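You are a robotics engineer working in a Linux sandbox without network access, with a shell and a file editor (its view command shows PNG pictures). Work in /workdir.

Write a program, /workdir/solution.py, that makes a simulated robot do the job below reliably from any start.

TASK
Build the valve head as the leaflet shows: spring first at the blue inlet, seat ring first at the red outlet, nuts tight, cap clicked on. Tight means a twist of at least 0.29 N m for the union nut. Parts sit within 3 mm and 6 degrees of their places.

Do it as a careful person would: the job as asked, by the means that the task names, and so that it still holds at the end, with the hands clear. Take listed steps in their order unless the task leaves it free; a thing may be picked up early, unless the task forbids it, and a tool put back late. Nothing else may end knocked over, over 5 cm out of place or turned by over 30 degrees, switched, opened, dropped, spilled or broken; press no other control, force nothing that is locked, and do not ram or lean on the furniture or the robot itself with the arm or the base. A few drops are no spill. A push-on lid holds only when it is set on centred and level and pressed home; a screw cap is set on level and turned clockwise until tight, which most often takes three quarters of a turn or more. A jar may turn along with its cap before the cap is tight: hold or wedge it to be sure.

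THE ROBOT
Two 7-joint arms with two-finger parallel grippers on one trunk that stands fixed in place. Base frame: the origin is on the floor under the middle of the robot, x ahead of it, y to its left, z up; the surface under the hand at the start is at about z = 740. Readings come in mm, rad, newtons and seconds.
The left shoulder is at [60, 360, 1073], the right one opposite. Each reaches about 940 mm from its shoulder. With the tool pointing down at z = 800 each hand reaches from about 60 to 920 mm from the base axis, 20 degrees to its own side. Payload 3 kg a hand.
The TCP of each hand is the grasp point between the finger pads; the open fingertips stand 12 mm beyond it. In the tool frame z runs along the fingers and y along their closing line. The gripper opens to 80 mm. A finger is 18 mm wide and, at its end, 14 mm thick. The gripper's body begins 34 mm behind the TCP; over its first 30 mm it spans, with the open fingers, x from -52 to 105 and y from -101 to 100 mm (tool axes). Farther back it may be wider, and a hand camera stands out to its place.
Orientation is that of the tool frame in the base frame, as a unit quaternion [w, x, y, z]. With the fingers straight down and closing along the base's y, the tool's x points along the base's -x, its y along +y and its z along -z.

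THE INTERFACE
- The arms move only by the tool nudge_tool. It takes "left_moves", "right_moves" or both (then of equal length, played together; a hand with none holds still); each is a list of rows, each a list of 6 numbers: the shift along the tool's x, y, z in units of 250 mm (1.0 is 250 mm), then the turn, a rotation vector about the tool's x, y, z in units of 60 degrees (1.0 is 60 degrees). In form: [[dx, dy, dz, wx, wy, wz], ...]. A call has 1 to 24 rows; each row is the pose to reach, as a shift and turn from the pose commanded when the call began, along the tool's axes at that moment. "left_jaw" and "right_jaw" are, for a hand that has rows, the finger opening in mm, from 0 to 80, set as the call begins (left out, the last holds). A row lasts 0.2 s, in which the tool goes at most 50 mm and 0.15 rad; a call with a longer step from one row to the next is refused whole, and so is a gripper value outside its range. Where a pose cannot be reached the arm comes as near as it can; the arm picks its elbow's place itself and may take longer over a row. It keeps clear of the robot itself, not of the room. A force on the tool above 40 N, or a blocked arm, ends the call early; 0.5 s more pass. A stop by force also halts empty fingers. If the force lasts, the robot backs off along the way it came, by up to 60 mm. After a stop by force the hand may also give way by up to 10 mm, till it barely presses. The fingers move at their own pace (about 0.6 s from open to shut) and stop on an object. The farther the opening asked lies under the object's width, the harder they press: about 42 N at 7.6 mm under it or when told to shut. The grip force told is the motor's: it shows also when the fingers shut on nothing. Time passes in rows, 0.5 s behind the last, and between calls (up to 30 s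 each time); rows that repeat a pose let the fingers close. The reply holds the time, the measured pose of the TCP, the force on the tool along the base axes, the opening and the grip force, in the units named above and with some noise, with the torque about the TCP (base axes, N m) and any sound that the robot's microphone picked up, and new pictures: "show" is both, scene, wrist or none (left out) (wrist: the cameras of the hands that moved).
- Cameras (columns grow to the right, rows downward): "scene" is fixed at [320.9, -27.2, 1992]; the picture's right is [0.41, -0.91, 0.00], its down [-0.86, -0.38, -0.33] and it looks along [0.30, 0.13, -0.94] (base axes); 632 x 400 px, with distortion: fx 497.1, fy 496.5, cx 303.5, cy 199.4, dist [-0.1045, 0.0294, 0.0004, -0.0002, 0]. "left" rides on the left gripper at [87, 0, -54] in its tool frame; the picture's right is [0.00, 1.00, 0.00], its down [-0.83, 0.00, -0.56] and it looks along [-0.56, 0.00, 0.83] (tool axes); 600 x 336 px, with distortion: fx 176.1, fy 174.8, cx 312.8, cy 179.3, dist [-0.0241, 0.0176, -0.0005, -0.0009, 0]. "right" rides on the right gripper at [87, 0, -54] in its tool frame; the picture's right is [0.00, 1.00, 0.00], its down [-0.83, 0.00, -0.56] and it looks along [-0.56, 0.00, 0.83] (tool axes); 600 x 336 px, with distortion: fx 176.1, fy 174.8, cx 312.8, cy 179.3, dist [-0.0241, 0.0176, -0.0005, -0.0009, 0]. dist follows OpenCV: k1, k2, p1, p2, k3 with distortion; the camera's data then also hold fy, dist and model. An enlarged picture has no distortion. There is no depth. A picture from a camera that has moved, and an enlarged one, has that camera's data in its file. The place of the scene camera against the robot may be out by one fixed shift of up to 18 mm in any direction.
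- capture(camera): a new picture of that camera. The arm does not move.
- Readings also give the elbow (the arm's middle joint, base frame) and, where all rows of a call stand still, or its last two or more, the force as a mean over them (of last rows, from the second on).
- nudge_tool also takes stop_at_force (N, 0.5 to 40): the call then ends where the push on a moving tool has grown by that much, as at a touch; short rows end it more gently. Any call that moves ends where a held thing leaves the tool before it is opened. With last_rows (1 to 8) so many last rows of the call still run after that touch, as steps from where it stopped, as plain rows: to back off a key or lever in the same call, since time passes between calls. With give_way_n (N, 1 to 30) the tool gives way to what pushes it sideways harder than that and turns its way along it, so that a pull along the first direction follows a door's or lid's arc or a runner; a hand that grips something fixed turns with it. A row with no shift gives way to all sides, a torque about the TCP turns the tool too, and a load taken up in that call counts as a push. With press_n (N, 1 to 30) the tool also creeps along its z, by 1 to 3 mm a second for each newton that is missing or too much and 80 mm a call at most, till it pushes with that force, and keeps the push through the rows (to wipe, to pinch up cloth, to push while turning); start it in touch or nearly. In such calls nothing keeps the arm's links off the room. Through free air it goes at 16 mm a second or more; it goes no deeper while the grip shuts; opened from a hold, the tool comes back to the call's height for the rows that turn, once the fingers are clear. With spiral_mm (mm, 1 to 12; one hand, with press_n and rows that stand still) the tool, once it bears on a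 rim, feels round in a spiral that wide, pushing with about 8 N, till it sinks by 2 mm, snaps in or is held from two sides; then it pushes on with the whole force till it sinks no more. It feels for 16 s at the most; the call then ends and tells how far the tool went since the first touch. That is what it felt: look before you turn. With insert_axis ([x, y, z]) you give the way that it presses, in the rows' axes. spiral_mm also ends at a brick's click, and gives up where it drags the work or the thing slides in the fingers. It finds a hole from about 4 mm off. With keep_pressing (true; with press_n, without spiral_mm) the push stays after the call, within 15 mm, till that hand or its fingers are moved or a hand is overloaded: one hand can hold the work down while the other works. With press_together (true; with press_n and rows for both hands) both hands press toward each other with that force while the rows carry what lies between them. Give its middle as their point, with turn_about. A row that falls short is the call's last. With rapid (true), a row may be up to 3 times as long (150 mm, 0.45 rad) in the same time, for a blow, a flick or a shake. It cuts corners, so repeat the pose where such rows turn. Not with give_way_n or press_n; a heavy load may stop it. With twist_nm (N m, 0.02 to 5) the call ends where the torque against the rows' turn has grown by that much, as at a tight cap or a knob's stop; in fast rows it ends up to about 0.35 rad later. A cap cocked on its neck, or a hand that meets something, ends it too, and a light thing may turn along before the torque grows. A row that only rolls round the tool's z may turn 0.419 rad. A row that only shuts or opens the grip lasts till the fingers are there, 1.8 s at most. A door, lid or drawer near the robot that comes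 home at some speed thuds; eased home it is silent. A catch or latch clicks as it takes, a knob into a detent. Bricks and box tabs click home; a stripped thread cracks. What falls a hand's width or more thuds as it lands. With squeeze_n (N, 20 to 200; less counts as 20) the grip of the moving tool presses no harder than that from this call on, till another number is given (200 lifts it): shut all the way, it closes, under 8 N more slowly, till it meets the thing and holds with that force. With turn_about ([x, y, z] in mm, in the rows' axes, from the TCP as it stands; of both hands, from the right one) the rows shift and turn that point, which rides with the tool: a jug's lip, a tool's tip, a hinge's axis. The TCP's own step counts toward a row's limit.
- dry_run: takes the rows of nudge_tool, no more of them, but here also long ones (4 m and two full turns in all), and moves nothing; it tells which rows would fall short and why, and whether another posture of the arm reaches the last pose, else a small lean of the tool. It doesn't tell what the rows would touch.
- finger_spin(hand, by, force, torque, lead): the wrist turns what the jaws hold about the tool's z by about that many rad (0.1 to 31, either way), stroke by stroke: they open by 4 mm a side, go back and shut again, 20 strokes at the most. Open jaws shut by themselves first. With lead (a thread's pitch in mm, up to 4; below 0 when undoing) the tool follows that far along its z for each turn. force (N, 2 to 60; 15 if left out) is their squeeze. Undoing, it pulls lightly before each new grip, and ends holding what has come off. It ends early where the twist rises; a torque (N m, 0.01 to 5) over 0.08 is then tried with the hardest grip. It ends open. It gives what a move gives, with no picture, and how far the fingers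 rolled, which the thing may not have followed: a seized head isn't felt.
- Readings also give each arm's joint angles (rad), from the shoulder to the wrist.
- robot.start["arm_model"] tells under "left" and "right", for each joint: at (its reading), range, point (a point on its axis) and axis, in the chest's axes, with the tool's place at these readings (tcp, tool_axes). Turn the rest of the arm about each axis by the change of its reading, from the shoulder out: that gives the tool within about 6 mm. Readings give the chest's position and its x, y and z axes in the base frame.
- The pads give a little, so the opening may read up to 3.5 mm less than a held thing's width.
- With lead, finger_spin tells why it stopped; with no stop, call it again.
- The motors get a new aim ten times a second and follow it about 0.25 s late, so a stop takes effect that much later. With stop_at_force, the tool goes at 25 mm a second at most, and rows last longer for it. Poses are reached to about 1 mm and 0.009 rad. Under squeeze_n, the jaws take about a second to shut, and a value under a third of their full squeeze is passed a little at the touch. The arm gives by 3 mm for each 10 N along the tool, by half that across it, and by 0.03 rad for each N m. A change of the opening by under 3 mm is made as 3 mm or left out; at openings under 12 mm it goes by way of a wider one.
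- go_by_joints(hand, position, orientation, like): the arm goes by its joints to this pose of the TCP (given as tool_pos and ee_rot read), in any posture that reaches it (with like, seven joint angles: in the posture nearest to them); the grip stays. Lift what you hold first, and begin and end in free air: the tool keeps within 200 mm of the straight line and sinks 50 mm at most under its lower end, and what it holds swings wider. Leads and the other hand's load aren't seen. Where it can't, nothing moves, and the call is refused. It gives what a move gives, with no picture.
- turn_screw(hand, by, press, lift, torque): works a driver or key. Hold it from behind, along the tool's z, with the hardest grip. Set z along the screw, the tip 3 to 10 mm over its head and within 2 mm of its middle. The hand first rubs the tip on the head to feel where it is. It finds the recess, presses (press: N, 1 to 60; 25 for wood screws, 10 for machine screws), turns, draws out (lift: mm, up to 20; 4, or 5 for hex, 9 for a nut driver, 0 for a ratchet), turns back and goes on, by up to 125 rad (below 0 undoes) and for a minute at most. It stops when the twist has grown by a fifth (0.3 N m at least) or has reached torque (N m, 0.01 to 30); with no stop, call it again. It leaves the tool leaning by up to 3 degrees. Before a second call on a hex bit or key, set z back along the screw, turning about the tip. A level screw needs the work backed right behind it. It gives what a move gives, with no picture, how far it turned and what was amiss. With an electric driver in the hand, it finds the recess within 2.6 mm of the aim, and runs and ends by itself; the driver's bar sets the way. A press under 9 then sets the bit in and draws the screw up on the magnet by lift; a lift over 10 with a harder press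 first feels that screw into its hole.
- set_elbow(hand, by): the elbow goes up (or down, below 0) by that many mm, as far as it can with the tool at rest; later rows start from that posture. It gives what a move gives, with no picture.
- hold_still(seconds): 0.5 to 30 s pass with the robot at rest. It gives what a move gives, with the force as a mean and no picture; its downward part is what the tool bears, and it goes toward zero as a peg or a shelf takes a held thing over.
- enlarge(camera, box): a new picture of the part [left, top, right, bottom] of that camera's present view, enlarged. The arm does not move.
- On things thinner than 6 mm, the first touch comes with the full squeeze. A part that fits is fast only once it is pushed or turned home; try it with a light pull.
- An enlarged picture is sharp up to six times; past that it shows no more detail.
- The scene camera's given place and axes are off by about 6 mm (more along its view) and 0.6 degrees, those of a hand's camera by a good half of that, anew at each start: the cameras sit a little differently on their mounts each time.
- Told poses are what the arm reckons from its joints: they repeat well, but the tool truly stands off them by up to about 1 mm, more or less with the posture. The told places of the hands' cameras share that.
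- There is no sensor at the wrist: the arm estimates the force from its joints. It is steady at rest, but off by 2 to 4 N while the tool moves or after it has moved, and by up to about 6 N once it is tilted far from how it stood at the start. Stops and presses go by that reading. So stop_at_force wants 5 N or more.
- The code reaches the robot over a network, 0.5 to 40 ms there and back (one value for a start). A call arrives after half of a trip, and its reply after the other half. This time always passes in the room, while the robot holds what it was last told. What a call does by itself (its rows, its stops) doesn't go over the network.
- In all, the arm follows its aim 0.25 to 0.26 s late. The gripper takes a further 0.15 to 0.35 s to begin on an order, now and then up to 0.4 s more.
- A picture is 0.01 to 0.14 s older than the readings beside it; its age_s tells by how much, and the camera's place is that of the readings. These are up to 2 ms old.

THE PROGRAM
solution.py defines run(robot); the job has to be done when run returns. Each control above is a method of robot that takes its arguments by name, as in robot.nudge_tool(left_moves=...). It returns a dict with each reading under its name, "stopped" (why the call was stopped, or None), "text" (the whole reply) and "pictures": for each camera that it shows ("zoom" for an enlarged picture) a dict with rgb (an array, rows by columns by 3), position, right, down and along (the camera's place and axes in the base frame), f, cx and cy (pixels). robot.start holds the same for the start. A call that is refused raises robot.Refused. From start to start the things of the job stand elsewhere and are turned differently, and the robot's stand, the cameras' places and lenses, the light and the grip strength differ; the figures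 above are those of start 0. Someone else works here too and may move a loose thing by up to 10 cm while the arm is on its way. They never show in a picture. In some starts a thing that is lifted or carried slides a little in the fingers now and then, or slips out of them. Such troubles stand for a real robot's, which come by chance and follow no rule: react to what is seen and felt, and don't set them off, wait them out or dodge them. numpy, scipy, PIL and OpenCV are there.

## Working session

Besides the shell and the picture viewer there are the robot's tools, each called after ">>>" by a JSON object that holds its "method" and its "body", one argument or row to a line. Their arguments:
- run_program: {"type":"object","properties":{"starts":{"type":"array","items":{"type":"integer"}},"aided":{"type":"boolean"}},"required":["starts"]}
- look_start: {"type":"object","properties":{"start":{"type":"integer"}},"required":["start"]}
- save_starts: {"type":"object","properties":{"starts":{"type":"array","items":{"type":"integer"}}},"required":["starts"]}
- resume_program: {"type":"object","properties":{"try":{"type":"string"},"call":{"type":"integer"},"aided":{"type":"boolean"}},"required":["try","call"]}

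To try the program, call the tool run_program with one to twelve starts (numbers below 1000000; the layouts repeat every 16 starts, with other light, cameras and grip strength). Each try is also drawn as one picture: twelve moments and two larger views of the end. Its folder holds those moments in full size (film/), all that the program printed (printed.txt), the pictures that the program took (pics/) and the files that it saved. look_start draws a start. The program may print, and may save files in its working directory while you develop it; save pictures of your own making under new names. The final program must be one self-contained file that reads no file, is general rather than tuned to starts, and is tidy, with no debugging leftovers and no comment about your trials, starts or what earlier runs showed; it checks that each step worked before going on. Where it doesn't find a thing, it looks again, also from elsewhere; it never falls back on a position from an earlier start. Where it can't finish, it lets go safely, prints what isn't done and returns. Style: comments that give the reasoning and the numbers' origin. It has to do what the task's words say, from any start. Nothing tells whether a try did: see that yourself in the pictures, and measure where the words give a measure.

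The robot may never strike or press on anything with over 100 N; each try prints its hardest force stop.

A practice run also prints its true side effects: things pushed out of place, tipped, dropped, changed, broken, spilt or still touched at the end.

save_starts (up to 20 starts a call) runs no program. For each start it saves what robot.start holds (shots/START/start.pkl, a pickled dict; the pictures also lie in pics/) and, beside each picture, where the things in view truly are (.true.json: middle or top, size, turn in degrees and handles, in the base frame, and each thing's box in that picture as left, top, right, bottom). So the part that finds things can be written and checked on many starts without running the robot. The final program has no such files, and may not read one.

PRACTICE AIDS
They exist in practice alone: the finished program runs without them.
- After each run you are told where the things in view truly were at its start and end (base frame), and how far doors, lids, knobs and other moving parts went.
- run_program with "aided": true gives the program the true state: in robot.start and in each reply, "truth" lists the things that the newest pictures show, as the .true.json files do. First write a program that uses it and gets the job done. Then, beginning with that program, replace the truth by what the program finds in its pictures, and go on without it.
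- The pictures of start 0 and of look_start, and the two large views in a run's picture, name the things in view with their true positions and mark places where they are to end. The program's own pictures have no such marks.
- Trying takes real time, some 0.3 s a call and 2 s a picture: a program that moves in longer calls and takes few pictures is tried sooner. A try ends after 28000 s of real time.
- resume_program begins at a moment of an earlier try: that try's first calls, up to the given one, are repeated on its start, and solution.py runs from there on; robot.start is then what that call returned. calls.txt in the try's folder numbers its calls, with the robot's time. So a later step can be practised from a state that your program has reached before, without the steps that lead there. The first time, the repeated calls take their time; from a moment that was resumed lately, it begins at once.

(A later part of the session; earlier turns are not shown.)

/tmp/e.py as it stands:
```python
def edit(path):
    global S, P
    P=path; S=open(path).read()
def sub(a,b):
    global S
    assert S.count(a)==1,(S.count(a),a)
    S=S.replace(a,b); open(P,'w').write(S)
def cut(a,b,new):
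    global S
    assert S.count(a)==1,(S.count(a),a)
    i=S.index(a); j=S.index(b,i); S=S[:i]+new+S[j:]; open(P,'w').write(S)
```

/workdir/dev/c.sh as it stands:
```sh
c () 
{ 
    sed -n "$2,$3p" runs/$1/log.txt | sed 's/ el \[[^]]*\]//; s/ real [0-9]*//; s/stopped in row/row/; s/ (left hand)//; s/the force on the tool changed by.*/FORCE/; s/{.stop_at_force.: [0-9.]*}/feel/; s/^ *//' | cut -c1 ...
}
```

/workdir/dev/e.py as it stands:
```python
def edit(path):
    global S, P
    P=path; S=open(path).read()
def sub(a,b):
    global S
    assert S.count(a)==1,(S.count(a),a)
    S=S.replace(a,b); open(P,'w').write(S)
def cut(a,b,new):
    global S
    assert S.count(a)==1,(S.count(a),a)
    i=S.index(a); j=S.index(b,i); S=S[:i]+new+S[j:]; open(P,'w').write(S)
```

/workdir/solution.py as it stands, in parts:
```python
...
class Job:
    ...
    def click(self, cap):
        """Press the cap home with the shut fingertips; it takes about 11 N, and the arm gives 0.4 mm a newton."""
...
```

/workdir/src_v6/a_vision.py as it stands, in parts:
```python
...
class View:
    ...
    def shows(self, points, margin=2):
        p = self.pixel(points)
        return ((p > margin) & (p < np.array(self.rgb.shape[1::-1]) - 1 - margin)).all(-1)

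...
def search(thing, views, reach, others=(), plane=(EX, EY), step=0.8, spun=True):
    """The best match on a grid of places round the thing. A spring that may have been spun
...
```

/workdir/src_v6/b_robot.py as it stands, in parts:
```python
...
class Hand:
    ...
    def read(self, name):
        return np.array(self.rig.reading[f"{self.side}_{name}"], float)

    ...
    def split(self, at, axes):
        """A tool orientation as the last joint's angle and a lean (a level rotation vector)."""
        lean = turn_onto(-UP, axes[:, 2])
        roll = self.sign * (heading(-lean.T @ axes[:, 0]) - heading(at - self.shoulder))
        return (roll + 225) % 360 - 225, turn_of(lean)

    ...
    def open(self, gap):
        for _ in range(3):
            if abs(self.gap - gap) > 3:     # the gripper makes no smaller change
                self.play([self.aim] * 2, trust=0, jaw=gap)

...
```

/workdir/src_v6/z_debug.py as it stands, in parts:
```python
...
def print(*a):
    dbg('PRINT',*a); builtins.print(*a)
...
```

```bash
cd /workdir; . dev/c.sh; c 042_start20 945 985; echo; python - <<'EOF'
import re
L=open('/workdir/runs/051_start49/log.txt').read().split('\n')
for i,l in enumerate(L):
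    m=re.search(r'F \[([^]]*)\]',l)
    if m and max(abs(float(x)) for x in m.group(1).split(','))>14 or ("['" in l and 'mv ' in l and 'changed by' not in l): print(i+1,l[:300])
EOF
```

```text
try [509.4, -51.0, 817.7] tilt 38.4 score 0.29 col [0.32, 0.12, 0.15]
try [509.3, -51.0, 818.2] tilt 37.5 score 0.29 col [0.36, 0.09, 0.16]
try [509.3, -51.1, 817.9] tilt 38.4 score 0.28 col [0.33, 0.12, 0.15]
try [509.3, -51.0, 818.4] tilt 37.5 score 0.29 col [0.35, 0.09, 0.16]
try [509.3, -51.1, 818.0] tilt 38.2 score 0.28 col [0.34, 0.13, 0.16]
try [508.9, -39.1, 818.2] tilt 1.2 score 0.21 col [0.0, 0.0, 0.0]
try [508.3, -38.2, 815.6] tilt 1.6 score 0.21 col [0.0, 0.0, 0.0]
try [499.2, -25.5, 814.5] tilt 56.6 score 0.21 col [0.46, 0.33, 0.18]
try [499.3, -25.5, 814.5] tilt 56.5 score 0.20 col [0.46, 0.33, 0.17]
try [499.2, -25.5, 814.5] tilt 56.5 score 0.21 col [0.47, 0.33, 0.19]
try [499.3, -25.5, 814.6] tilt 56.4 score 0.20 col [0.46, 0.33, 0.17]
try [509.1, -46.9, 818.2] tilt 32.6 score 0.25 col [0.05, 0.27, 0.15]
try [509.3, -46.9, 816.1] tilt 34.9 score 0.29 col [0.09, 0.27, 0.16]
identify cpu 16.1
hunt [509.0, -39.0, 773.0] 58 -> None truth [([401.0, 300.0, 1011.0], 1)]
> hunt ['nozzle'] call 604
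hunt [729.0, 341.0, 797.0] 50 -> None truth [([401.0, 300.0, 1011.0], 1)]
mv r t=961.2 n=9  p=[520.3, -160.0, 1020.7] gap 79.9/0.1 F [-1.1, -0.1, -1.0] Tz 0.03 
mv tuck t=962.3 p=[520.3, -160.2, 1020.5] q [22.0, -4.0, 1.0] like [22.0, -5.0, 3.0] 
mv r t=963.4 n=3  p=[520.2, -160.0, 1020.6] gap 79.9/0.0 F [-0.5, 0.5, -1.1] Tz 0.04 
mv r t=965.5 n=8  p=[400.1, -380.4, 1040.8] gap 79.9/0.1 F [-1.2, 0.9, -0.2] Tz 0.06 
mv tuck t=966.6 p=[400.0, 299.5, 1040.8] q [3.0, -35.0, 7.0] like [-0.0, -35.0, 12.0] 
mv l t=968.7 n=7  p=[520.2, 159.7, 1020.4] gap 10.9/20.8 F [-3.5, 0.7, -1.5] Tz -0.14 
> survey [] call 610
mv tuck t=970.0 p=[520.1, 160.1, 1020.3] q [17.0, -5.0, 6.0] like [22.0, -5.0, -0.0] 
mv l t=971.3 n=9  p=[457.5, 224.5, 1021.0] gap 6.1/0.0 F [-2.8, 0.0, -0.7] Tz -0.19 ['heard: thud', 'row 5: the held thing left the tool; the commanded pose is now t
PRINT Trying again: the arm was stopped on its way.
> pick ['nozzle'] call 612
> locate ['nozzle'] call 612
> survey [] call 612
mv tuck t=972.4 p=[457.1, 224.2, 1021.1] q [14.0, -19.0, 5.0] like [13.0, -19.0, 7.0] 
mv l t=974.7 n=9  p=[389.1, 309.8, 1020.2] gap 0.0/7.0 F [-1.4, -1.0, 0.1] Tz -0.05 
mv tuck t=975.9 p=[389.2, 310.2, 1020.3] q [2.0, -36.0, 6.0] like [-2.0, -36.0, 11.0] 
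mv l t=978.2 n=9  p=[389.7, 159.7, 1020.8] gap 0.0/7.3 F [-4.0, 2.1, 0.5] Tz -0.09 
mv tuck t=979.3 p=[389.3, 159.9, 1020.5] q [21.0, -25.0, 10.0] like [23.0, -26.0, 7.0] 
mv l t=980.2 n=2  p=[389.4, 159.9, 1020.7] gap 0.0/7.3 F [-2.4, 0.6, 0.6] Tz -0.15 
mv l t=982.7 n=9  p=[389.2, -11.5, 1021.0] gap 0.0/7.4 F [-2.2, 0.7, -0.2] Tz -0.03 
mv tuck t=984.0 p=[389.2, -10.8, 1021.2] q [42.0, -5.0, 6.0] like [47.0, -6.0, -0.0] 
mv l t=985.3 n=4  p=[389.6, -30.0, 1020.7] gap 0.0/7.1 F [-1.9, 0.2, -0.3] Tz -0.17 
mv l t=987.8 n=9  p=[519.6, -29.9, 1021.0] gap 0.0/6.9 F [-1.5, 0.1, -0.8] Tz -0.11 
mv l t=988.6 n=1  p=[519.5, -29.9, 1021.1] gap 0.0/7.3 F [-1.4, -0.1, -0.7] Tz -0.12 

73     mv l t=94.6 n=16 {'stop_at_force': 6} p=[467.5, 63.5, 818.4] gap 27.6/0.0 F [-0.1, -1.5, 3.7] Tz 0.05 el [195.0, 233.0, 1342.0] ['stopped in row 11 (left hand): the force on the tool passed its limit at 40 N (the readings are from after the stop); the commanded pose is now the me']
1070     mv l t=1041.2 n=6  p=[512.5, -17.3, 875.9] gap 0.0/17.0 F [-5.1, 3.9, 16.3] Tz 0.18 el [206.0, 226.0, 1332.0] 
```

```bash
cd /workdir; cp -r src src_v7; cat src/a_vision.py
```

```text
import collections
import contextlib
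import itertools

import cv2
import numpy as np
from scipy import ndimage
from scipy.optimize import least_squares
from scipy.spatial.transform import Rotation

EX, EY, UP = np.eye(3)


def turn(degrees):
    """Rotation matrix (or a stack of them) from a rotation vector in degrees."""
    return Rotation.from_rotvec(np.asarray(degrees, float), degrees=True).as_matrix()


def turn_of(matrix):
    """Rotation vector in degrees of a rotation matrix."""
    return Rotation.from_matrix(matrix).as_rotvec(degrees=True)


def turn_onto(a, b):
    """The shortest rotation that takes the unit vector a onto b."""
    axis = np.cross(a, b)
    return turn(unit(axis) * angle(a, b))


def norm(v):
    return np.linalg.norm(v, axis=-1)


def unit(v):
    return v / np.maximum(norm(v), 1e-9)[..., None]


def angle(a, b):
    return float(np.degrees(np.arccos(np.clip(unit(a) @ unit(b), -1, 1))))


def level(v):
    """A vector without its height."""
    return v * np.array([1.0, 1.0, 0.0])


def heading(v):
    return float(np.degrees(np.arctan2(v[1], v[0])))


def toward(degrees):
    return turn(UP * degrees) @ EX


def circle(radius, height, count):
    """Points and tangents of a level circle about the z axis."""
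    a = np.arange(count) * 2 * np.pi / count
    c, s = np.cos(a), np.sin(a)
    return np.c_[radius * c, radius * s, np.full(count, height)], np.c_[-s, c, 0 * a]


# ---------------------------------------------------------------- the parts' shapes

class Turned:
    """A part that is round about its z axis, with the origin half way up.

    `section` is its half section as (radius, height over the foot), anticlockwise; a third
    number marks the corners that show as a circle in a picture. `face` is the radius and
    height at which its colour shows from above. `narrowed` scales it along its y.
    """
    feature = "edge"
    CELL = 0.25

    def __init__(self, name, colour, face, section, narrowed=1.0):
        self.name, self.colour, self.face, self.section = name, colour, face, section
        self.scale = np.array([1, narrowed, 1])
        corners = np.array([c[:2] for c in section], float)
        self.radius, self.height = corners.max(0)
        drawn = np.zeros((int(self.height / self.CELL) + 9, int(self.radius / self.CELL) + 9), np.uint8)
        cv2.fillPoly(drawn, [np.round(corners / self.CELL + [0, 4]).astype(np.int32)], 1)
        # Pared by half a millimetre, so that a surface does not hide its own edges.
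        self.solid = cv2.erode(drawn, np.ones((5, 5), np.uint8)) > 0
        corners -= [0, self.height / 2]
        rims = [circle(r, z, max(16, int(2.2 * r))) for (r, z), c in zip(corners, section) if len(c) > 2]
        self.rim, self.rim_along = map(np.vstack, zip(*rims))
        self.walls, skin, facing = [], [], []
        for (r0, z0), (r1, z1) in zip(corners, np.roll(corners, -1, 0)):
            if z1 - z0 > 5 and abs(r1 - r0) < 1:
                self.walls += [((r0 + r1) / 2, z) for z in np.arange(z0 + 1.5, z1 - 1, 3)]
            if np.hypot(r1 - r0, z1 - z0) > 2.5 and r0 + r1 > 0:
                skin.append(circle((r0 + r1) / 2, (z0 + z1) / 2, 12)[0])
                facing.append(unit(circle(z1 - z0, r0 - r1, 12)[0]))
        self.skin, self.facing = np.vstack(skin), np.vstack(facing)

    def outline(self, eye):
        """Points and tangents of the lines to be expected from `eye` (own frame)."""
        points, along = [self.rim], [self.rim_along]
        for r, z in self.walls:
            if np.hypot(*eye[:2]) > 2 * r:
                a = np.arctan2(eye[1], eye[0]) + np.array([1, -1]) * np.arccos(r / np.hypot(*eye[:2]))
                points.append(np.c_[r * np.cos(a), r * np.sin(a), [z, z]])
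                along.append([UP, UP])
        return np.vstack(points) * self.scale, np.vstack(along) * self.scale

    def surface(self, eye):
        """Points and normals on its larger faces."""
        return self.skin * self.scale, self.facing

    def contains(self, points):
        col = (np.hypot(points[..., 0], points[..., 1] / self.scale[1]) / self.CELL + 0.5).astype(int)
        row = ((points[..., 2] + self.height / 2) / self.CELL + 4.5).astype(int)
        return self.solid[row.clip(0, len(self.solid) - 1), col.clip(0, self.solid.shape[1] - 1)]


class Ball:
    name, colour, face, feature, radius, height = "ball", "dark", (7, 11), "edge", 11.0, 22.0

    def outline(self, eye):
        points, along = circle(10.7, 1.0, 40)       # its dark outline looks 0.3 mm smaller than it is
        frame = turn_onto(UP, unit(eye))
        return points @ frame.T, along @ frame.T

    def surface(self, eye):
        points = circle(8.0, 7.5, 12)[0] @ turn_onto(UP, unit(eye)).T
        return points, unit(points)

    def contains(self, points):
        return norm(points) < self.radius - 0.5


class Spring:
    """A barrel spring of 6.5 turns. Its wire shows as a bright line, not as two edges."""
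    name, colour, face, feature, radius, height = "spring", "grey", (12, 11), "line", 15.0, 21.0

    def __init__(self):
        t = np.linspace(0, 6.5, 170)
        r = np.interp(np.minimum(t, 6.5 - t), [0.9, 2.0], [10.35, 14.05])
        z = np.interp(t, [0.7, 5.8], [-9.6, 9.6])
        self.wire = np.c_[r * np.cos(2 * np.pi * t), r * np.sin(2 * np.pi * t), z]
        self.along = unit(np.gradient(self.wire, axis=0))

    def outline(self, eye):
        return self.wire, self.along

    def surface(self, eye):
        return self.wire[::5], unit(eye - self.wire[::5])

    def contains(self, points):
        return np.zeros(points.shape[:-1], bool)


class Rack:
    """The bolted rack that the gaskets lie on, with the origin under the middle of its plate."""
    name, colour, feature = "rack", "white", "edge"
    # The plate and four rails as middle, half sizes and height; two cups and two bolts likewise.
    BLOCKS = [(0, 0, 30, 106.5, 5.7)] + [(x, y, 2.4, 22, 14) for x in (-9, 9) for y in (12.5, 70.5)]
    DISCS = [(0, -37.7, 8.9, 12.3), (0, -80.7, 8.9, 12.3), (22, 98.5, 5, 10), (-22, -98.5, 5, 10)]

    def __init__(self):
        points, along = [], []
        for x, y, a, b, z in self.BLOCKS:
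            corners = np.array([(-a, -b, 0), (a, -b, 0), (a, b, 0), (-a, b, 0)]) + [x, y, z]
            for start, end in zip(corners, np.roll(corners, -1, 0)):
                points.append(np.linspace(start, end, min(int(norm(end - start) / 3), 30) + 4)[1:-1])
                along.append(np.tile(unit(end - start), (len(points[-1]), 1)))
        for (x, y, _, z), radius in itertools.product(self.DISCS[:2], (8.9, 5.9)):
            rim, tangents = circle(radius, z, 20)
            points.append(rim + [x, y, 0])
            along.append(tangents)
        self.lines = np.vstack(points), np.vstack(along)

    def outline(self, eye):
        return self.lines

    def contains(self, points):
        return np.zeros(points.shape[:-1], bool)

    def relief(self, points, margin):
        """Its height under the points, with everything widened by the margin."""
        u, v = points[..., 0], points[..., 1]
        return np.max([z * ((abs(u - x) < a + margin) & (abs(v - y) < b + margin)) for x, y, a, b, z in self.BLOCKS]
                      + [z * (np.hypot(u - x, v - y) < r + margin) for x, y, r, z in self.DISCS], axis=0)


class Fingers:
    """The two fingers in the tool frame, as things that hide what lies behind them."""

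    def __init__(self, gap):
        self.gap = gap

    def contains(self, points):
        side = np.abs(points[..., 1]) - self.gap / 2
        return (np.abs(points[..., 0]) < 10) & (side > 0.3) & (side < 25) & (points[..., 2] < 13)


# The sizes were measured in enlarged pictures of the parts, to about 0.1 mm.
SPRING, BALL, RACK = Spring(), Ball(), Rack()
RING = Turned("seat ring", "white", (11.5, 12), [
    (7.4, 1.7, 1), (8.9, 0), (14.3, 0), (15, 0.9, 1), (15, 11.1, 1), (14.3, 12), (8.9, 12), (7.4, 10.3, 1)])
GASKET = Turned("gasket", "red", (15, 4), [
    (11.9, 0.6, 1), (12.4, 0), (17.4, 0), (18, 0.6, 1), (18, 3.4, 1), (17.4, 4), (12.4, 4), (11.9, 3.4, 1)])
OVAL = Turned("gasket", "red", GASKET.face, GASKET.section, narrowed=24 / 36)     # as the fingers squash it
TAIL = Turned("hose tail", "metal", (14, 7), [
    (6.9, 0, 1), (17.9, 0, 1), (17.9, 7, 1), (10.1, 7, 1), (10.1, 40), (9, 44.4, 1), (8.5, 45), (6.9, 44.8, 1)])
NOZZLE = Turned("nozzle", "metal", (14, 7), [
    (3.9, 0, 1), (17.9, 0, 1), (17.9, 7, 1), (9.5, 7, 1), (9.5, 25, 1), (6, 28), (5.9, 52.8, 1), (5.2, 54),
    (3.9, 53.8, 1)])
NUT = Turned("union nut", "metal", (19, 18), [
    (22.3, 0, 1), (26, 0), (27, 1, 1), (27, 17), (26.1, 18, 1), (11.45, 17.6, 1), (11.45, 14), (22.3, 14)])
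CAP = Turned("cap", "yellow", (6, 20), [
    (6.4, 0, 1), (9.5, 0, 1), (9.5, 18.3, 1), (8.1, 20, 1), (0, 20), (0, 15.5), (6.4, 15.5)])
PORT = Turned("port", "metal", (22, 32), [
    (5.85, 0), (22, 0), (22, 25), (22.01, 38), (22, 65.1), (21.3, 66, 1), (19.5, 66, 1), (18.4, 64.8, 1), (18.4, 60),
    (16.6, 60, 1), (15.4, 58.8, 1), (15.4, 14), (5.85, 14)])
PORT.walls = []         # its polished side mirrors the mat and shows no outline


class Thing:
    """A shape at a place: its middle and its axes in the base frame, and how well it matched."""
    certain = False     # whether it has been made out from several sides at close range

    def __init__(self, shape, at, axes=np.eye(3), score=0.0):
        self.shape, self.at, self.axes, self.score = shape, np.array(at, float), axes, score

    @property
    def axis(self):
        return self.axes[:, 2]

    @property
    def tilt(self):
        return angle(self.axis, UP)

    @property
    def top(self):
        return self.at + self.axis * self.shape.height / 2

    @property
    def foot(self):
        return self.at - self.axis * self.shape.height / 2

    @property
    def extent(self):
        """How far it reaches from its middle: sideways, and up or down."""
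        radius, half, sine, cosine = self.shape.radius, self.shape.height / 2, norm(level(self.axis)), abs(self.axis[2])
        return max(radius, radius * cosine + half * sine), half * cosine + radius * sine * (self.shape is not BALL)

    def own(self, points):
        return (points - self.at) @ self.axes

    def placed(self, points):
        return points @ self.axes.T + self.at


# ---------------------------------------------------------------- pictures

MAT_TINT = np.array([-0.26, -0.11])     # log(R/G) and log(B/G) of the green mat, less those of grey


def tint(rgb):
    """log(R/G), log(B/G) and log(G): a colour cast or the exposure only shifts these."""
    r, g, b = np.moveaxis(np.log(cv2.GaussianBlur(rgb.astype(np.float32), (0, 0), 0.8) + 4), 2, 0)
    return np.dstack([r - g, b - g, g])


class View:
    """An enlarged picture (it has no distortion) and the camera that took it."""

    def __init__(self, picture, mount, mat, fingers):
        self.rgb, self.f = picture["rgb"], picture["f"]
        self.middle = np.array([picture["cx"], picture["cy"]])
        u, _, vt = np.linalg.svd(np.c_[picture["right"], picture["down"], picture["along"]])
        self.told = np.array(picture["position"], float), u @ vt
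        self.mat, self.fingers, self.fields = mat, fingers, {}
        self.correct(mount)

    def correct(self, mount):
        """Apply the camera's error on its mount: shift (mm) and turn (degrees) in its own axes."""
        at, axes = self.told
        self.eye, self.axes = at + axes @ mount[:3], axes @ turn(mount[3:])

    def pixel(self, points):
        q = (points - self.eye) @ self.axes
        return self.middle + self.f * q[..., :2] / np.maximum(q[..., 2:], 1.0)

    def shows(self, points, margin=2):
        p = self.pixel(points)
        return ((p > margin) & (p < np.array(self.rgb.shape[1::-1]) - 1 - margin)).all(-1)

    def scale(self, point):
        """Pixels to the millimetre at that point."""
        return self.f / max((point - self.eye) @ self.axes[:, 2], 1.0)

    def sample(self, image, points):
        """The image's values at a (rows, columns, 3) array of points."""
        return cv2.remap(image, self.pixel(points).astype(np.float32), None, cv2.INTER_LINEAR)

    def unhidden(self, points, things):
        """Which points are in the picture, with none of the things and no finger before them."""
        rays = points[:, None] + unit(self.eye - points)[:, None] * np.arange(0.8, 64, 1.2)[:, None]
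        seen = self.shows(points)
        for thing in (*things, self.fingers):
            seen &= ~thing.shape.contains(thing.own(rays)).any(1)
        return seen

    def paint(self, colour):
        """Mask of the pixels of that colour, judged against the mat's tint in this camera."""
        if colour not in self.fields:
            shade = tint(self.rgb)
            red, blue = np.moveaxis(shade[..., :2] - self.mat + MAT_TINT, 2, 0)
            is_mat = np.hypot(red - MAT_TINT[0], blue - MAT_TINT[1]) < 0.13
            light = shade[..., 2] - np.median(shade[..., 2][is_mat] if is_mat.mean() > 0.05 else shade[..., 2])
            grey = (np.hypot(red, blue) < 0.2) & ~is_mat
            masks = dict(mat=is_mat, metal=grey & (light > -0.5), grey=grey, white=grey & (light > 0.3),
                         dark=grey & (light < -0.35), red=(red > 0.5) & (red > -blue),
                         yellow=(blue < -0.6) & (red < 0.45), blue=(blue > 0.3) & (red < -0.2))
            self.fields.update({name: mask.astype(np.float32) for name, mask in masks.items()})
        return self.fields[colour]

    def lines(self, feature):
        """Thin lines of weight 0 to 1 as complex numbers, with twice their normal's angle.

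        Doubling the angle makes light-to-dark and dark-to-light alike, as it must be for
        polished metal, and lets unordered clutter cancel out.
        """
        image = cv2.GaussianBlur(np.sqrt(self.rgb.astype(np.float32) / 255 + 0.02), (0, 0), 0.9)
        if feature == "edge":
            square = ((cv2.Sobel(image, -1, 1, 0) + 1j * cv2.Sobel(image, -1, 0, 1)) ** 2).mean(2) / 64
            strength, slope = np.sqrt(np.abs(square)), np.sqrt(square) * 2e4
            thin = cv2.Canny(slope.real.astype(np.int16), slope.imag.astype(np.int16), 30, 30, L2gradient=True) > 0
        else:
            grey = cv2.GaussianBlur(image.mean(2), (0, 0), 0.7)
            xx, yy, xy = (cv2.Sobel(grey, -1, *order) / 4 for order in ((2, 0), (0, 2), (1, 1)))
            square = -(xx - yy + 2j * xy)
            strength = np.maximum(np.abs(square) - xx - yy, 0) / 2 * (xx + yy < 0)
            across = np.exp(0.5j * np.angle(square))
            rows, cols = np.indices(grey.shape, np.float32)
            thin = np.all([strength >= cv2.remap(strength, cols + s * across.real, rows + s * across.imag,
                                                 cv2.INTER_LINEAR) for s in (1, -1)], axis=0)
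        grain = np.percentile(np.sqrt(np.abs(square)) if feature == "edge" else np.abs(square), 30)
        weight = np.clip((strength - 2 * grain) / max(4 * grain, 0.008), 0, 1)
        return thin * weight * np.exp(1j * np.angle(square))

    def field(self, shape, blur):
        """The lines smeared by about `blur` pixels, scaled so that a clear one peaks at 1.

        For a part of a vivid colour, only the lines that touch this colour count."""
        vivid = shape.colour if shape.colour in ("red", "yellow") else None
        step = max(0, round(2 * np.log2(blur / 0.9)))
        key = shape.feature, vivid, step
        if shape.feature not in self.fields:
            lines = self.lines(shape.feature)
            self.fields[shape.feature] = np.dstack([lines.real, lines.imag]).astype(np.float32)
        if key not in self.fields:
            lines, sigma = self.fields[shape.feature], 0.9 * 2 ** (step / 2)
            if vivid:
                lines = lines * cv2.dilate(self.paint(vivid), np.ones((7, 7)))[..., None]
            self.fields[key] = cv2.GaussianBlur(lines, (0, 0), sigma) * 2.5 * sigma
        return self.fields[key]


class Matcher:
    """Scores small moves of a thing: the share of its visible outline that the views confirm."""

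    def __init__(self, thing, views, others=()):
        self.thing, self.seen = thing, []
        for view in views:
            points, along = thing.shape.outline(thing.own(view.eye))
            points, along = thing.placed(points), along @ thing.axes.T
            keep = view.unhidden(points, [thing, *others])
            if keep.sum() >= 12:
                points = points[keep]
                x, y = unit(view.pixel(points + 0.05 * along[keep]) - view.pixel(points)).T
                self.seen.append((view, points - thing.at, np.c_[y * y - x * x, -2 * x * y]))

    def scores(self, moves, blur):
        """`moves` are rows of a shift (mm) and a turn about the middle (degrees); blur in mm."""
        total, count = np.zeros(len(moves)), 1e-9
        turns = turn(moves[:, 3:]).transpose(0, 2, 1) if moves[:, 3:].any() else np.eye(3)
        for view, points, normal in self.seen:
            field = view.field(self.thing.shape, blur * view.scale(self.thing.at))
            found = view.sample(field, points @ turns + (self.thing.at + moves[:, :3])[:, None])
            total += np.minimum((found * normal).sum(2), 1).sum(1)
            count += len(points)
        return total / count

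    def moved(self, move, score):
        return Thing(self.thing.shape, self.thing.at + move[:3], turn(move[3:]) @ self.thing.axes, float(score))


def colour_share(thing, view, others=()):
    """The share of the thing's visible faces that has its colour."""
    points, facing = thing.shape.surface(thing.own(view.eye))
    points, facing = thing.placed(points), facing @ thing.axes.T
    keep = view.unhidden(points, [thing, *others]) & ((unit(view.eye - points) * facing).sum(1) > 0.3)
    if thing.shape.colour == "metal" and thing.tilt < 30:
        keep &= facing[:, 2] > 0.8      # polished sides mirror the mat
    colour = "grey" if thing.shape.colour == "white" and 30 < thing.tilt < 150 else thing.shape.colour    # in shade
    return float(view.sample(view.paint(colour), points[keep][None]).mean()) if keep.any() else 0.0


def shifts(*vectors):
    return [np.r_[v, 0, 0, 0] for v in vectors]


def turns(*vectors):
    return [np.r_[0, 0, 0, v] for v in vectors]


def search(thing, views, reach, others=(), plane=(EX, EY), step=0.8, spun=True):
    """The best match on a grid of places round the thing. A spring that may have been spun
    about its axis is also tried all round."""
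    ticks = np.arange(-round(reach / step), round(reach / step) + 1) * step
    grid = np.array(list(itertools.product(ticks, ticks))) @ np.array(shifts(*plane))
    best = []
    for spin in range(0, 360, 30 if thing.shape is SPRING and spun else 360):
        matcher = Matcher(Thing(thing.shape, thing.at, thing.axes @ turn(UP * spin)), views, others)
        scores = matcher.scores(grid, 0.7 * step)
        best.append(matcher.moved(grid[scores.argmax()], scores.max()))
    return max(best, key=lambda t: t.score)


def refine(thing, views, freedoms=(), others=(), plane=(EX, EY)):
    """Climb to the best match near the thing, in the plane and along the further freedoms.

    Each freedom is a move of the size by which the thing may be off. Random moves are drawn
    round the best ones so far, which copes with freedoms that look much alike in a picture.
    """
    moves = shifts(*(0.6 * v for v in plane)) + list(freedoms)
    if thing.shape is SPRING:
        moves += turns(12 * thing.axis)
    moves = np.array(moves)
    dice = np.random.default_rng(0)
    spread = np.eye(len(moves))
    for blur in (0.7, 0.4, 0.22):
        matcher, middle = Matcher(thing, views, others), np.zeros(len(moves))
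        for _ in range(4):
            trials = dice.multivariate_normal(middle, spread, 40 * len(moves))
            best = trials[np.argsort(-matcher.scores(trials @ moves, blur))[:len(trials) // 7]]
            spread = 0.3 * spread + (best - middle).T @ (best - middle) / len(best)
            middle = best.mean(0)
        thing = matcher.moved(middle @ moves, matcher.scores((middle @ moves)[None], 0.3)[0])
    return thing


def lies(shape):
    """Orientations in which a part may have come to lie, close enough together to start a search from.
    The flanged parts lie with their tips down by 15 degrees; only the nut and the cap can lie upside down."""
    if shape is BALL:
        return [np.eye(3)]
    tilts = {0: 1, 20: 6, 45: 10, 70: 14}
    tilts.update({104: 30} if shape in (TAIL, NOZZLE) else {90: 24})
    tilts.update({135: 10, 160: 6, 180: 1} if shape in (NUT, CAP) else {})
    return [turn(tilt * toward(360 * n / count)) for tilt, count in tilts.items() for n in range(count)]
```

```bash
cd /workdir; cat src/c_bench.py; awk 'length>120{print FILENAME": "FNR}' src/[a-d]*.py; ./mk.sh final; python -m pyflakes solution.py 2>&1 | head; python -m vulture solution.py 2>&1 | head -3
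```

```text
# ---------------------------------------------------------------- the bench

def morph(mask, operation, size):
    return cv2.morphologyEx(mask.astype(np.uint8), operation, np.ones(size)) > 0


class Bench:
    """What is known of the bench, on a grid of 2 mm: its height, its free mat, the things on it."""
    CORNER, CELL, SIZE = np.array([200.0, -700.0]), 2.0, (500, 700)

    def __init__(self):
        self.top = 740.0        # as told, till a fingertip has measured it
        self.loose, self.rack = [], None
        self.stacks = {}        # by colour: the port, then what has been fitted to it
        self.surveys = {}       # by hand: its newest pictures of the whole bench
        self.places = np.dstack(np.meshgrid(*map(np.arange, self.SIZE), indexing="ij")) * self.CELL + self.CORNER
        self.tall = np.zeros(self.SIZE)             # the height of leaflets and walls
        self.fence = np.zeros(self.SIZE)            # the same over the floor, widened by 12 mm
        self.clutter = np.zeros(self.SIZE, bool)    # where something else lies on the mat
        self.edge = np.zeros(self.SIZE, bool)       # before the bench's front edge
        self.bare = np.zeros(self.SIZE, bool)       # where there has been mat, or a part of this job

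    @property
    def fitted(self):
        return [thing for stack in self.stacks.values() for thing in stack]

    def listed(self, shape):
        return [thing for thing in self.loose if thing.shape is shape]

    def note(self, thing):
        """List a loose part; it is no longer something unknown on the mat."""
        self.loose.append(thing)
        under = self.distance(thing.at) < thing.extent[0] + 10
        self.clutter &= ~under
        self.bare |= under

    def neighbours(self, thing):
        """The other things that may hide a part of this one."""
        return [other for other in self.loose + self.fitted if other is not thing and norm(other.at - thing.at) < 130]

    def cell(self, points):
        index = np.round((points[..., :2] - self.CORNER) / self.CELL).astype(int)
        return tuple(np.moveaxis(index.clip(0, np.array(self.SIZE) - 1), -1, 0))

    def distance(self, point):
        return np.hypot(self.places[..., 0] - point[0], self.places[..., 1] - point[1])

    def cells(self, height):
        return np.dstack([self.places, np.full(self.SIZE, self.top + height)])

    def from_above(self, view, colour, height):
        """The view's mask of that colour, laid on the cells at that height over the bench."""
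        return view.sample(view.paint(colour), self.cells(height))

    def cover(self, views):
        """The share of the views in which something hides the mat, at the height of a part's middle."""
        seen = sum(view.shows(self.cells(10)) for view in views)
        return 1 - sum(self.from_above(view, "mat", 10) for view in views) / np.maximum(seen, 1)

    def chart(self):
        """Mark what is not mat. Areas broader than the body (90 mm) are leaflets, walls or unseen."""
        views = [view for views in self.surveys.values() for view in views]
        mat = sum(self.from_above(view, "mat", 0) for view in views) > 0.6
        mat = morph(mat, cv2.MORPH_OPEN, (3, 3))
        flat = morph(mat, cv2.MORPH_CLOSE, (1, 11))     # closes over the strips of tape
        broad = morph(~flat, cv2.MORPH_OPEN, (45, 45))
        # Before the bench's front edge there is only air. A leaflet leans back from its foot by
        # about 25 degrees, so a broad thing is taken to rise by 2.4 mm for each mm behind its front,
        # which makes a wall too tall to pass over. What no picture shows is as tall as a leaflet.
        behind_edge = (np.cumsum(flat, 0) > 20) | (flat.sum(0) <= 20)
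        seen = np.any([view.shows(self.cells(0)) for view in views], axis=0)
        self.tall = np.minimum(np.cumsum(broad & behind_edge, 0) * self.CELL * 2.4, np.where(seen, 900, 330)) * broad
        self.fence = self.widen(self.top + self.tall, 12)
        self.bare |= morph(self.cover(views) < 0.2, cv2.MORPH_ERODE, (5, 5))
        self.clutter = ~mat
        self.clutter[broad & ~behind_edge] = False
        self.edge = ~behind_edge

    def find(self, shape, views, lift=0.0, colour=None):
        """Things of that shape with their foot `lift` over the bench, the best match first.

        Places where the colour lies in a ring of the right size, and not round about it, are
        tried against the outline in the two nearest views, each alone: that needs no calibration.
        """
        radius, height = shape.face
        rings = [abs(np.hypot(*np.indices((41, 41)) - 20) * self.CELL - r) < 2.5 for r in (radius, shape.radius + 8)]
        kernel = rings[0] / rings[0].sum() - rings[1] / rings[1].sum()
        share = np.max([cv2.filter2D(self.from_above(view, colour or shape.colour, lift + height), -1, kernel)
                        for view in views], axis=0) * (self.tall == 0) * (self.body(self.cells(0), 4) == 0)
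        found = []
        for _ in range(12):
            if share.max() < 0.06:
                break
            guess = Thing(shape, [*self.places.reshape(-1, 2)[share.argmax()], self.top + lift + shape.height / 2])
            share[self.distance(guess.at) < shape.radius + 6] = 0
            brim = guess.placed(circle(shape.radius, height - shape.height / 2, 12)[0])
            clear = [view for view in views if view.unhidden(brim, self.fitted).mean() > 0.7]
            matches = []
            for view in sorted(clear, key=lambda view: norm(view.eye - guess.at))[:2]:
                matches.append(search(guess, [view], 8, self.fitted, step=1.0))
                matches[-1].score *= min(1, 2 * colour_share(matches[-1], view, self.fitted))
            if matches:
                best = max(matches, key=lambda thing: thing.score)
                found.append(Thing(shape, best.at, best.axes, np.mean([best.score] + [m.score for m in matches])))
        return sorted(found, key=lambda thing: -thing.score)

    def find_body(self, views):
        """The two ports, by their coloured bands; they stand 92 mm apart. False if not seen."""
        stacks, self.stacks = self.stacks, {}
        pairs = [pair for pair in itertools.product(*(self.find(PORT, views, 0, c)[:3] for c in ("blue", "red")))
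                 if abs(norm(pair[0].at - pair[1].at) - 92) < 8]
        self.stacks = stacks
        if not pairs:
            return False
        for colour, port in zip(("blue", "red"), max(pairs, key=lambda pair: pair[0].score + pair[1].score)):
            self.shift(self.stacks.setdefault(colour, [port]), port.at - self.stacks[colour][0].at)
        return True

    def find_rack(self, views):
        """It runs along the bench, and shows as a white strip of its size with mat all round."""
        white = np.max([self.from_above(view, "white", 6) for view in views], axis=0) * (self.tall == 0)
        share = 1.7 * ndimage.uniform_filter(white, (30, 106)) - ndimage.uniform_filter(white, (40, 116))
        at = np.r_[self.places.reshape(-1, 2)[share.argmax()], self.top]
        views = sorted(views, key=lambda view: norm(view.eye - at))[:3]
        rack = max((refine(search(Thing(RACK, at, turn(UP * yaw)), views, 10, step=1.4), views, turns(UP))
                    for yaw in (0, 180)), key=lambda thing: thing.score)
        if rack.score > 0.3:
            self.rack = rack

    def body(self, points, margin):
        """Its height under the points, with everything widened by the margin: a block of 148 by
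        54 by 28 mm, the two ports, and a stub at the left of the way from inlet to outlet."""
        if not self.stacks:
            return 0 * points[..., 0]
        blue, red = (stack[0].at for stack in self.stacks.values())
        along = unit(level(red - blue))
        u, v = abs((points - (blue + red) / 2) @ along), (points - blue) @ np.cross(UP, along)
        block = (u < 74 + margin) & (abs(v) < 27 + margin) | (u < 13 + margin) & (abs(v - 27) < 14 + margin)
        return np.maximum(28 * block, PORT.height * (np.hypot(u - 46, v) < PORT.radius + margin))

    def ground(self, points, margin):
        """The height of the mat, the rack or the body under the points."""
        rack = RACK.relief(self.rack.own(points), margin) if self.rack else 0
        return self.top + np.maximum(rack, self.body(points, margin))

    def standing(self, shape, at):
        """A part that stands on the mat there."""
        return Thing(shape, level(at) + UP * (self.top + shape.height / 2))

    def stands(self, thing):
        """Whether it stands upright on the mat, as far as pictures tell."""
        return thing.tilt < 8 and abs(thing.foot[2] - self.top) < 2.5 and self.ground(thing.at, 6) == self.top

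    def fits_in(self, thing):
        """Whether a part could be there: not in the ground, and not where another one is."""
        points = thing.placed(thing.shape.outline(300 * UP)[0])
        others = self.neighbours(thing)
        sunk = points[:, 2] < np.minimum(self.ground(points, -2), self.top + 28) - 3
        for other in others:
            sunk |= other.shape.contains(other.own(points))
        return sunk.mean() < 0.1 and all(norm(other.at - thing.at) > 12 for other in others)

    def identify(self, shape, near, reach, views):
        """A part within reach of that place, however it lies and on whatever; None if there is none.

        Every orientation is sought in each view at the heights of the mat, the block and the ports.
        A single view hardly tells the height, so each find is then slid along its ray till all agree."""
        found, lifts = [], (4, 30, 60) if self.body(near, reach) else (4,)
        for view, axes, lift in itertools.product(views, lies(shape), lifts):
            guess = Thing(shape, near, axes)
            guess.at[2] = self.top + lift + guess.extent[1]
            guess = search(guess, [view], reach, step=2.0, spun=False)
            ray = (view.eye - guess.at) / (view.eye - guess.at)[2]
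            moves, matcher = np.array(shifts(*np.outer(np.arange(-16, 17), ray))), Matcher(guess, views)
            scores = matcher.scores(moves, 1.4)
            found.append(matcher.moved(moves[scores.argmax()], scores.max()))
        matches = []
        for guess in [thing for thing in sorted(found, key=lambda thing: -thing.score) if self.fits_in(thing)][:8]:
            others = self.neighbours(guess)
            for size in (1, 0.5):
                freedoms = shifts(1.5 * size * UP) + turns(*8 * size * guess.axes.T[:2]) * (shape is not BALL)
                guess = refine(search(guess, views, 3, others), views, freedoms, others)
            if self.fits_in(guess) and np.median([colour_share(guess, view, others) for view in views]) > 0.25:
                matches.append(guess)
        least = 0.33 if shape is GASKET else 0.4        # edge-on, its lines run into each other
        return max((thing for thing in matches if thing.score > least), key=lambda thing: thing.score, default=None)

    def strays(self, views):
        """The places where something that isn't listed has come to lie on the mat."""
        seen = np.any([view.shows(self.cells(10)) for view in views], axis=0)
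        new = self.cover(views) * seen * self.bare * (self.heights(6, 0) <= self.top + 1)
        new = ndimage.gaussian_filter(new, 3)
        return list(self.cells(0)[(new > 0.25) & (new == ndimage.maximum_filter(new, 25))])

    def room(self, without=None):
        """How far each cell is from anything that isn't bare mat."""
        free = (self.heights(0, without=without) <= self.top + 1) & ~self.edge
        return ndimage.distance_transform_edt(free) * self.CELL

    @staticmethod
    def shift(stack, by):
        for thing in stack:
            thing.at = thing.at + by

    def take_stock(self, views, wanted, mistaken):
        """List the loose parts anew; `wanted` holds the shape of each part still to be fitted."""
        if not self.rack:
            self.find_rack(views)
        self.clutter &= (self.body(self.cells(0), 22) == 0) & (self.ground(self.cells(0), 12) == self.top)
        # The gaskets lie on a rack, 6 to 14 mm up. Where shapes compete for a place, the larger
        # has an advantage: the hole of a nut may pass for a ball, but not the other way round.
        found = [thing for shape in set(wanted) for lift in ((11, 0) if shape is GASKET else (0,))
                 for thing in self.find(shape, views, lift) if thing.score > 0.4
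                 and not any(other.shape is shape and norm(level(other.at - thing.at)) < 9 for other in mistaken)]
        found.sort(key=lambda thing: -thing.score - 0.01 * max(thing.shape.radius, 18))
        found += [thing for thing in self.loose if not any(view.shows(thing.at, 30) for view in views)]
        self.loose = []
        for thing in found:
            if len(self.listed(thing.shape)) < wanted.count(thing.shape) and all(
                    norm(level(thing.at - other.at)) > 0.8 * (thing.shape.radius + other.shape.radius)
                    for other in self.loose):
                self.note(thing)

    def heights(self, margin, clutter=70, without=None, astray=0):
        """Height map with everything widened by the margin, and the loose parts by `astray` more.
        What isn't known is as tall as the tallest things on the bench, the ports and the valves next door."""
        heights = self.top + np.max([self.body(self.cells(0), 0), self.tall, clutter * self.clutter], axis=0)
        if not (without and without.shape is GASKET):      # its grip is fitted to the rack more finely
            heights = np.maximum(heights, self.ground(self.cells(0), 1))
        for thing in self.loose + self.fitted:
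            if thing is not without:
                under = self.distance(thing.at) < thing.extent[0] + 1 + astray * (thing in self.loose)
                heights[under] = np.maximum(heights[under], thing.at[2] + thing.extent[1])
        return self.widen(heights, margin)

    def widen(self, heights, margin):
        size = 2 * round(margin / self.CELL) + 1
        return cv2.dilate(heights.astype(np.float32), cv2.getStructuringElement(cv2.MORPH_ELLIPSE, (size, size)))

    def overlap(self, heights, points):
        """How far these points would have to rise to be clear."""
        return float((heights[self.cell(points)] - points[:, 2]).max())
1840 solution.py
python3.13: No module named pyflakes
python3.13: No module named vulture
```

```bash
cd /workdir; cat > /tmp/ed.py <<'EOF'
exec(open('/workdir/dev/e.py').read()); edit('/workdir/src/a_vision.py')
sub('''import collections
import contextlib''','''"""Build the valve head as its leaflet shows.

The hand camera surveys the bench and finds the parts by matching their outlines. Each part is
looked at again from close by, taken, checked in the fingers, sunk into its port and checked
there. The nuts are turned down till the twist is read, and the cap is pressed till it is heard
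to click. A part that has been moved, has slid or has fallen is sought and taken anew.

Lengths are in mm, angles in degrees, forces in N, and places in the base frame.
"""
import collections
import contextlib''')
sub('''EX, EY, UP = np.eye(3)
''','''# ---------------------------------------------------------------- geometry

EX, EY, UP = np.eye(3)
''')
EOF
python /tmp/ed.py; ./mk.sh final; python - <<'EOF'
import ast,re,collections
s=open('/workdir/solution.py').read(); t=ast.parse(s)
cnt=collections.Counter()
for n in ast.walk(t):
    if isinstance(n,ast.Name) and isinstance(n.ctx,ast.Load): cnt[n.id]+=1
    if isinstance(n,ast.Attribute) and isinstance(n.ctx,ast.Load): cnt[n.attr]+=1
for n in ast.walk(t):
    if isinstance(n,(ast.FunctionDef,ast.ClassDef)) and not cnt[n.name] and not n.name.startswith('__'): print('unused def',n.name)
    if isinstance(n,ast.Name) and isinstance(n.ctx,ast.Store) and not cnt[n.id] and n.id!='_': print('unused name',n.id,n.lineno)
    if isinstance(n,ast.Attribute) and isinstance(n.ctx,ast.Store) and not cnt[n.attr]: print('unused attr',n.attr,n.lineno)
    if isinstance(n,ast.FunctionDef):
        used={m.id for m in ast.walk(n) if isinstance(m,ast.Name) and isinstance(m.ctx,ast.Load)}
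        for a in n.args.args:
            if a.arg not in used and a.arg!='self': print('unused arg',n.name,a.arg)
        for m in ast.walk(n):
            if isinstance(m,ast.Name) and isinstance(m.ctx,ast.Store) and m.id not in used and m.id!='_': print('unused local',n.name,m.id)
EOF
grep -n "truth\|open(\|debug\|start [0-9]" solution.py | grep -v "hand.open\|def open"
```

```text
1851 solution.py
unused arg surface eye
unused arg outline eye
unused arg outline eye
```

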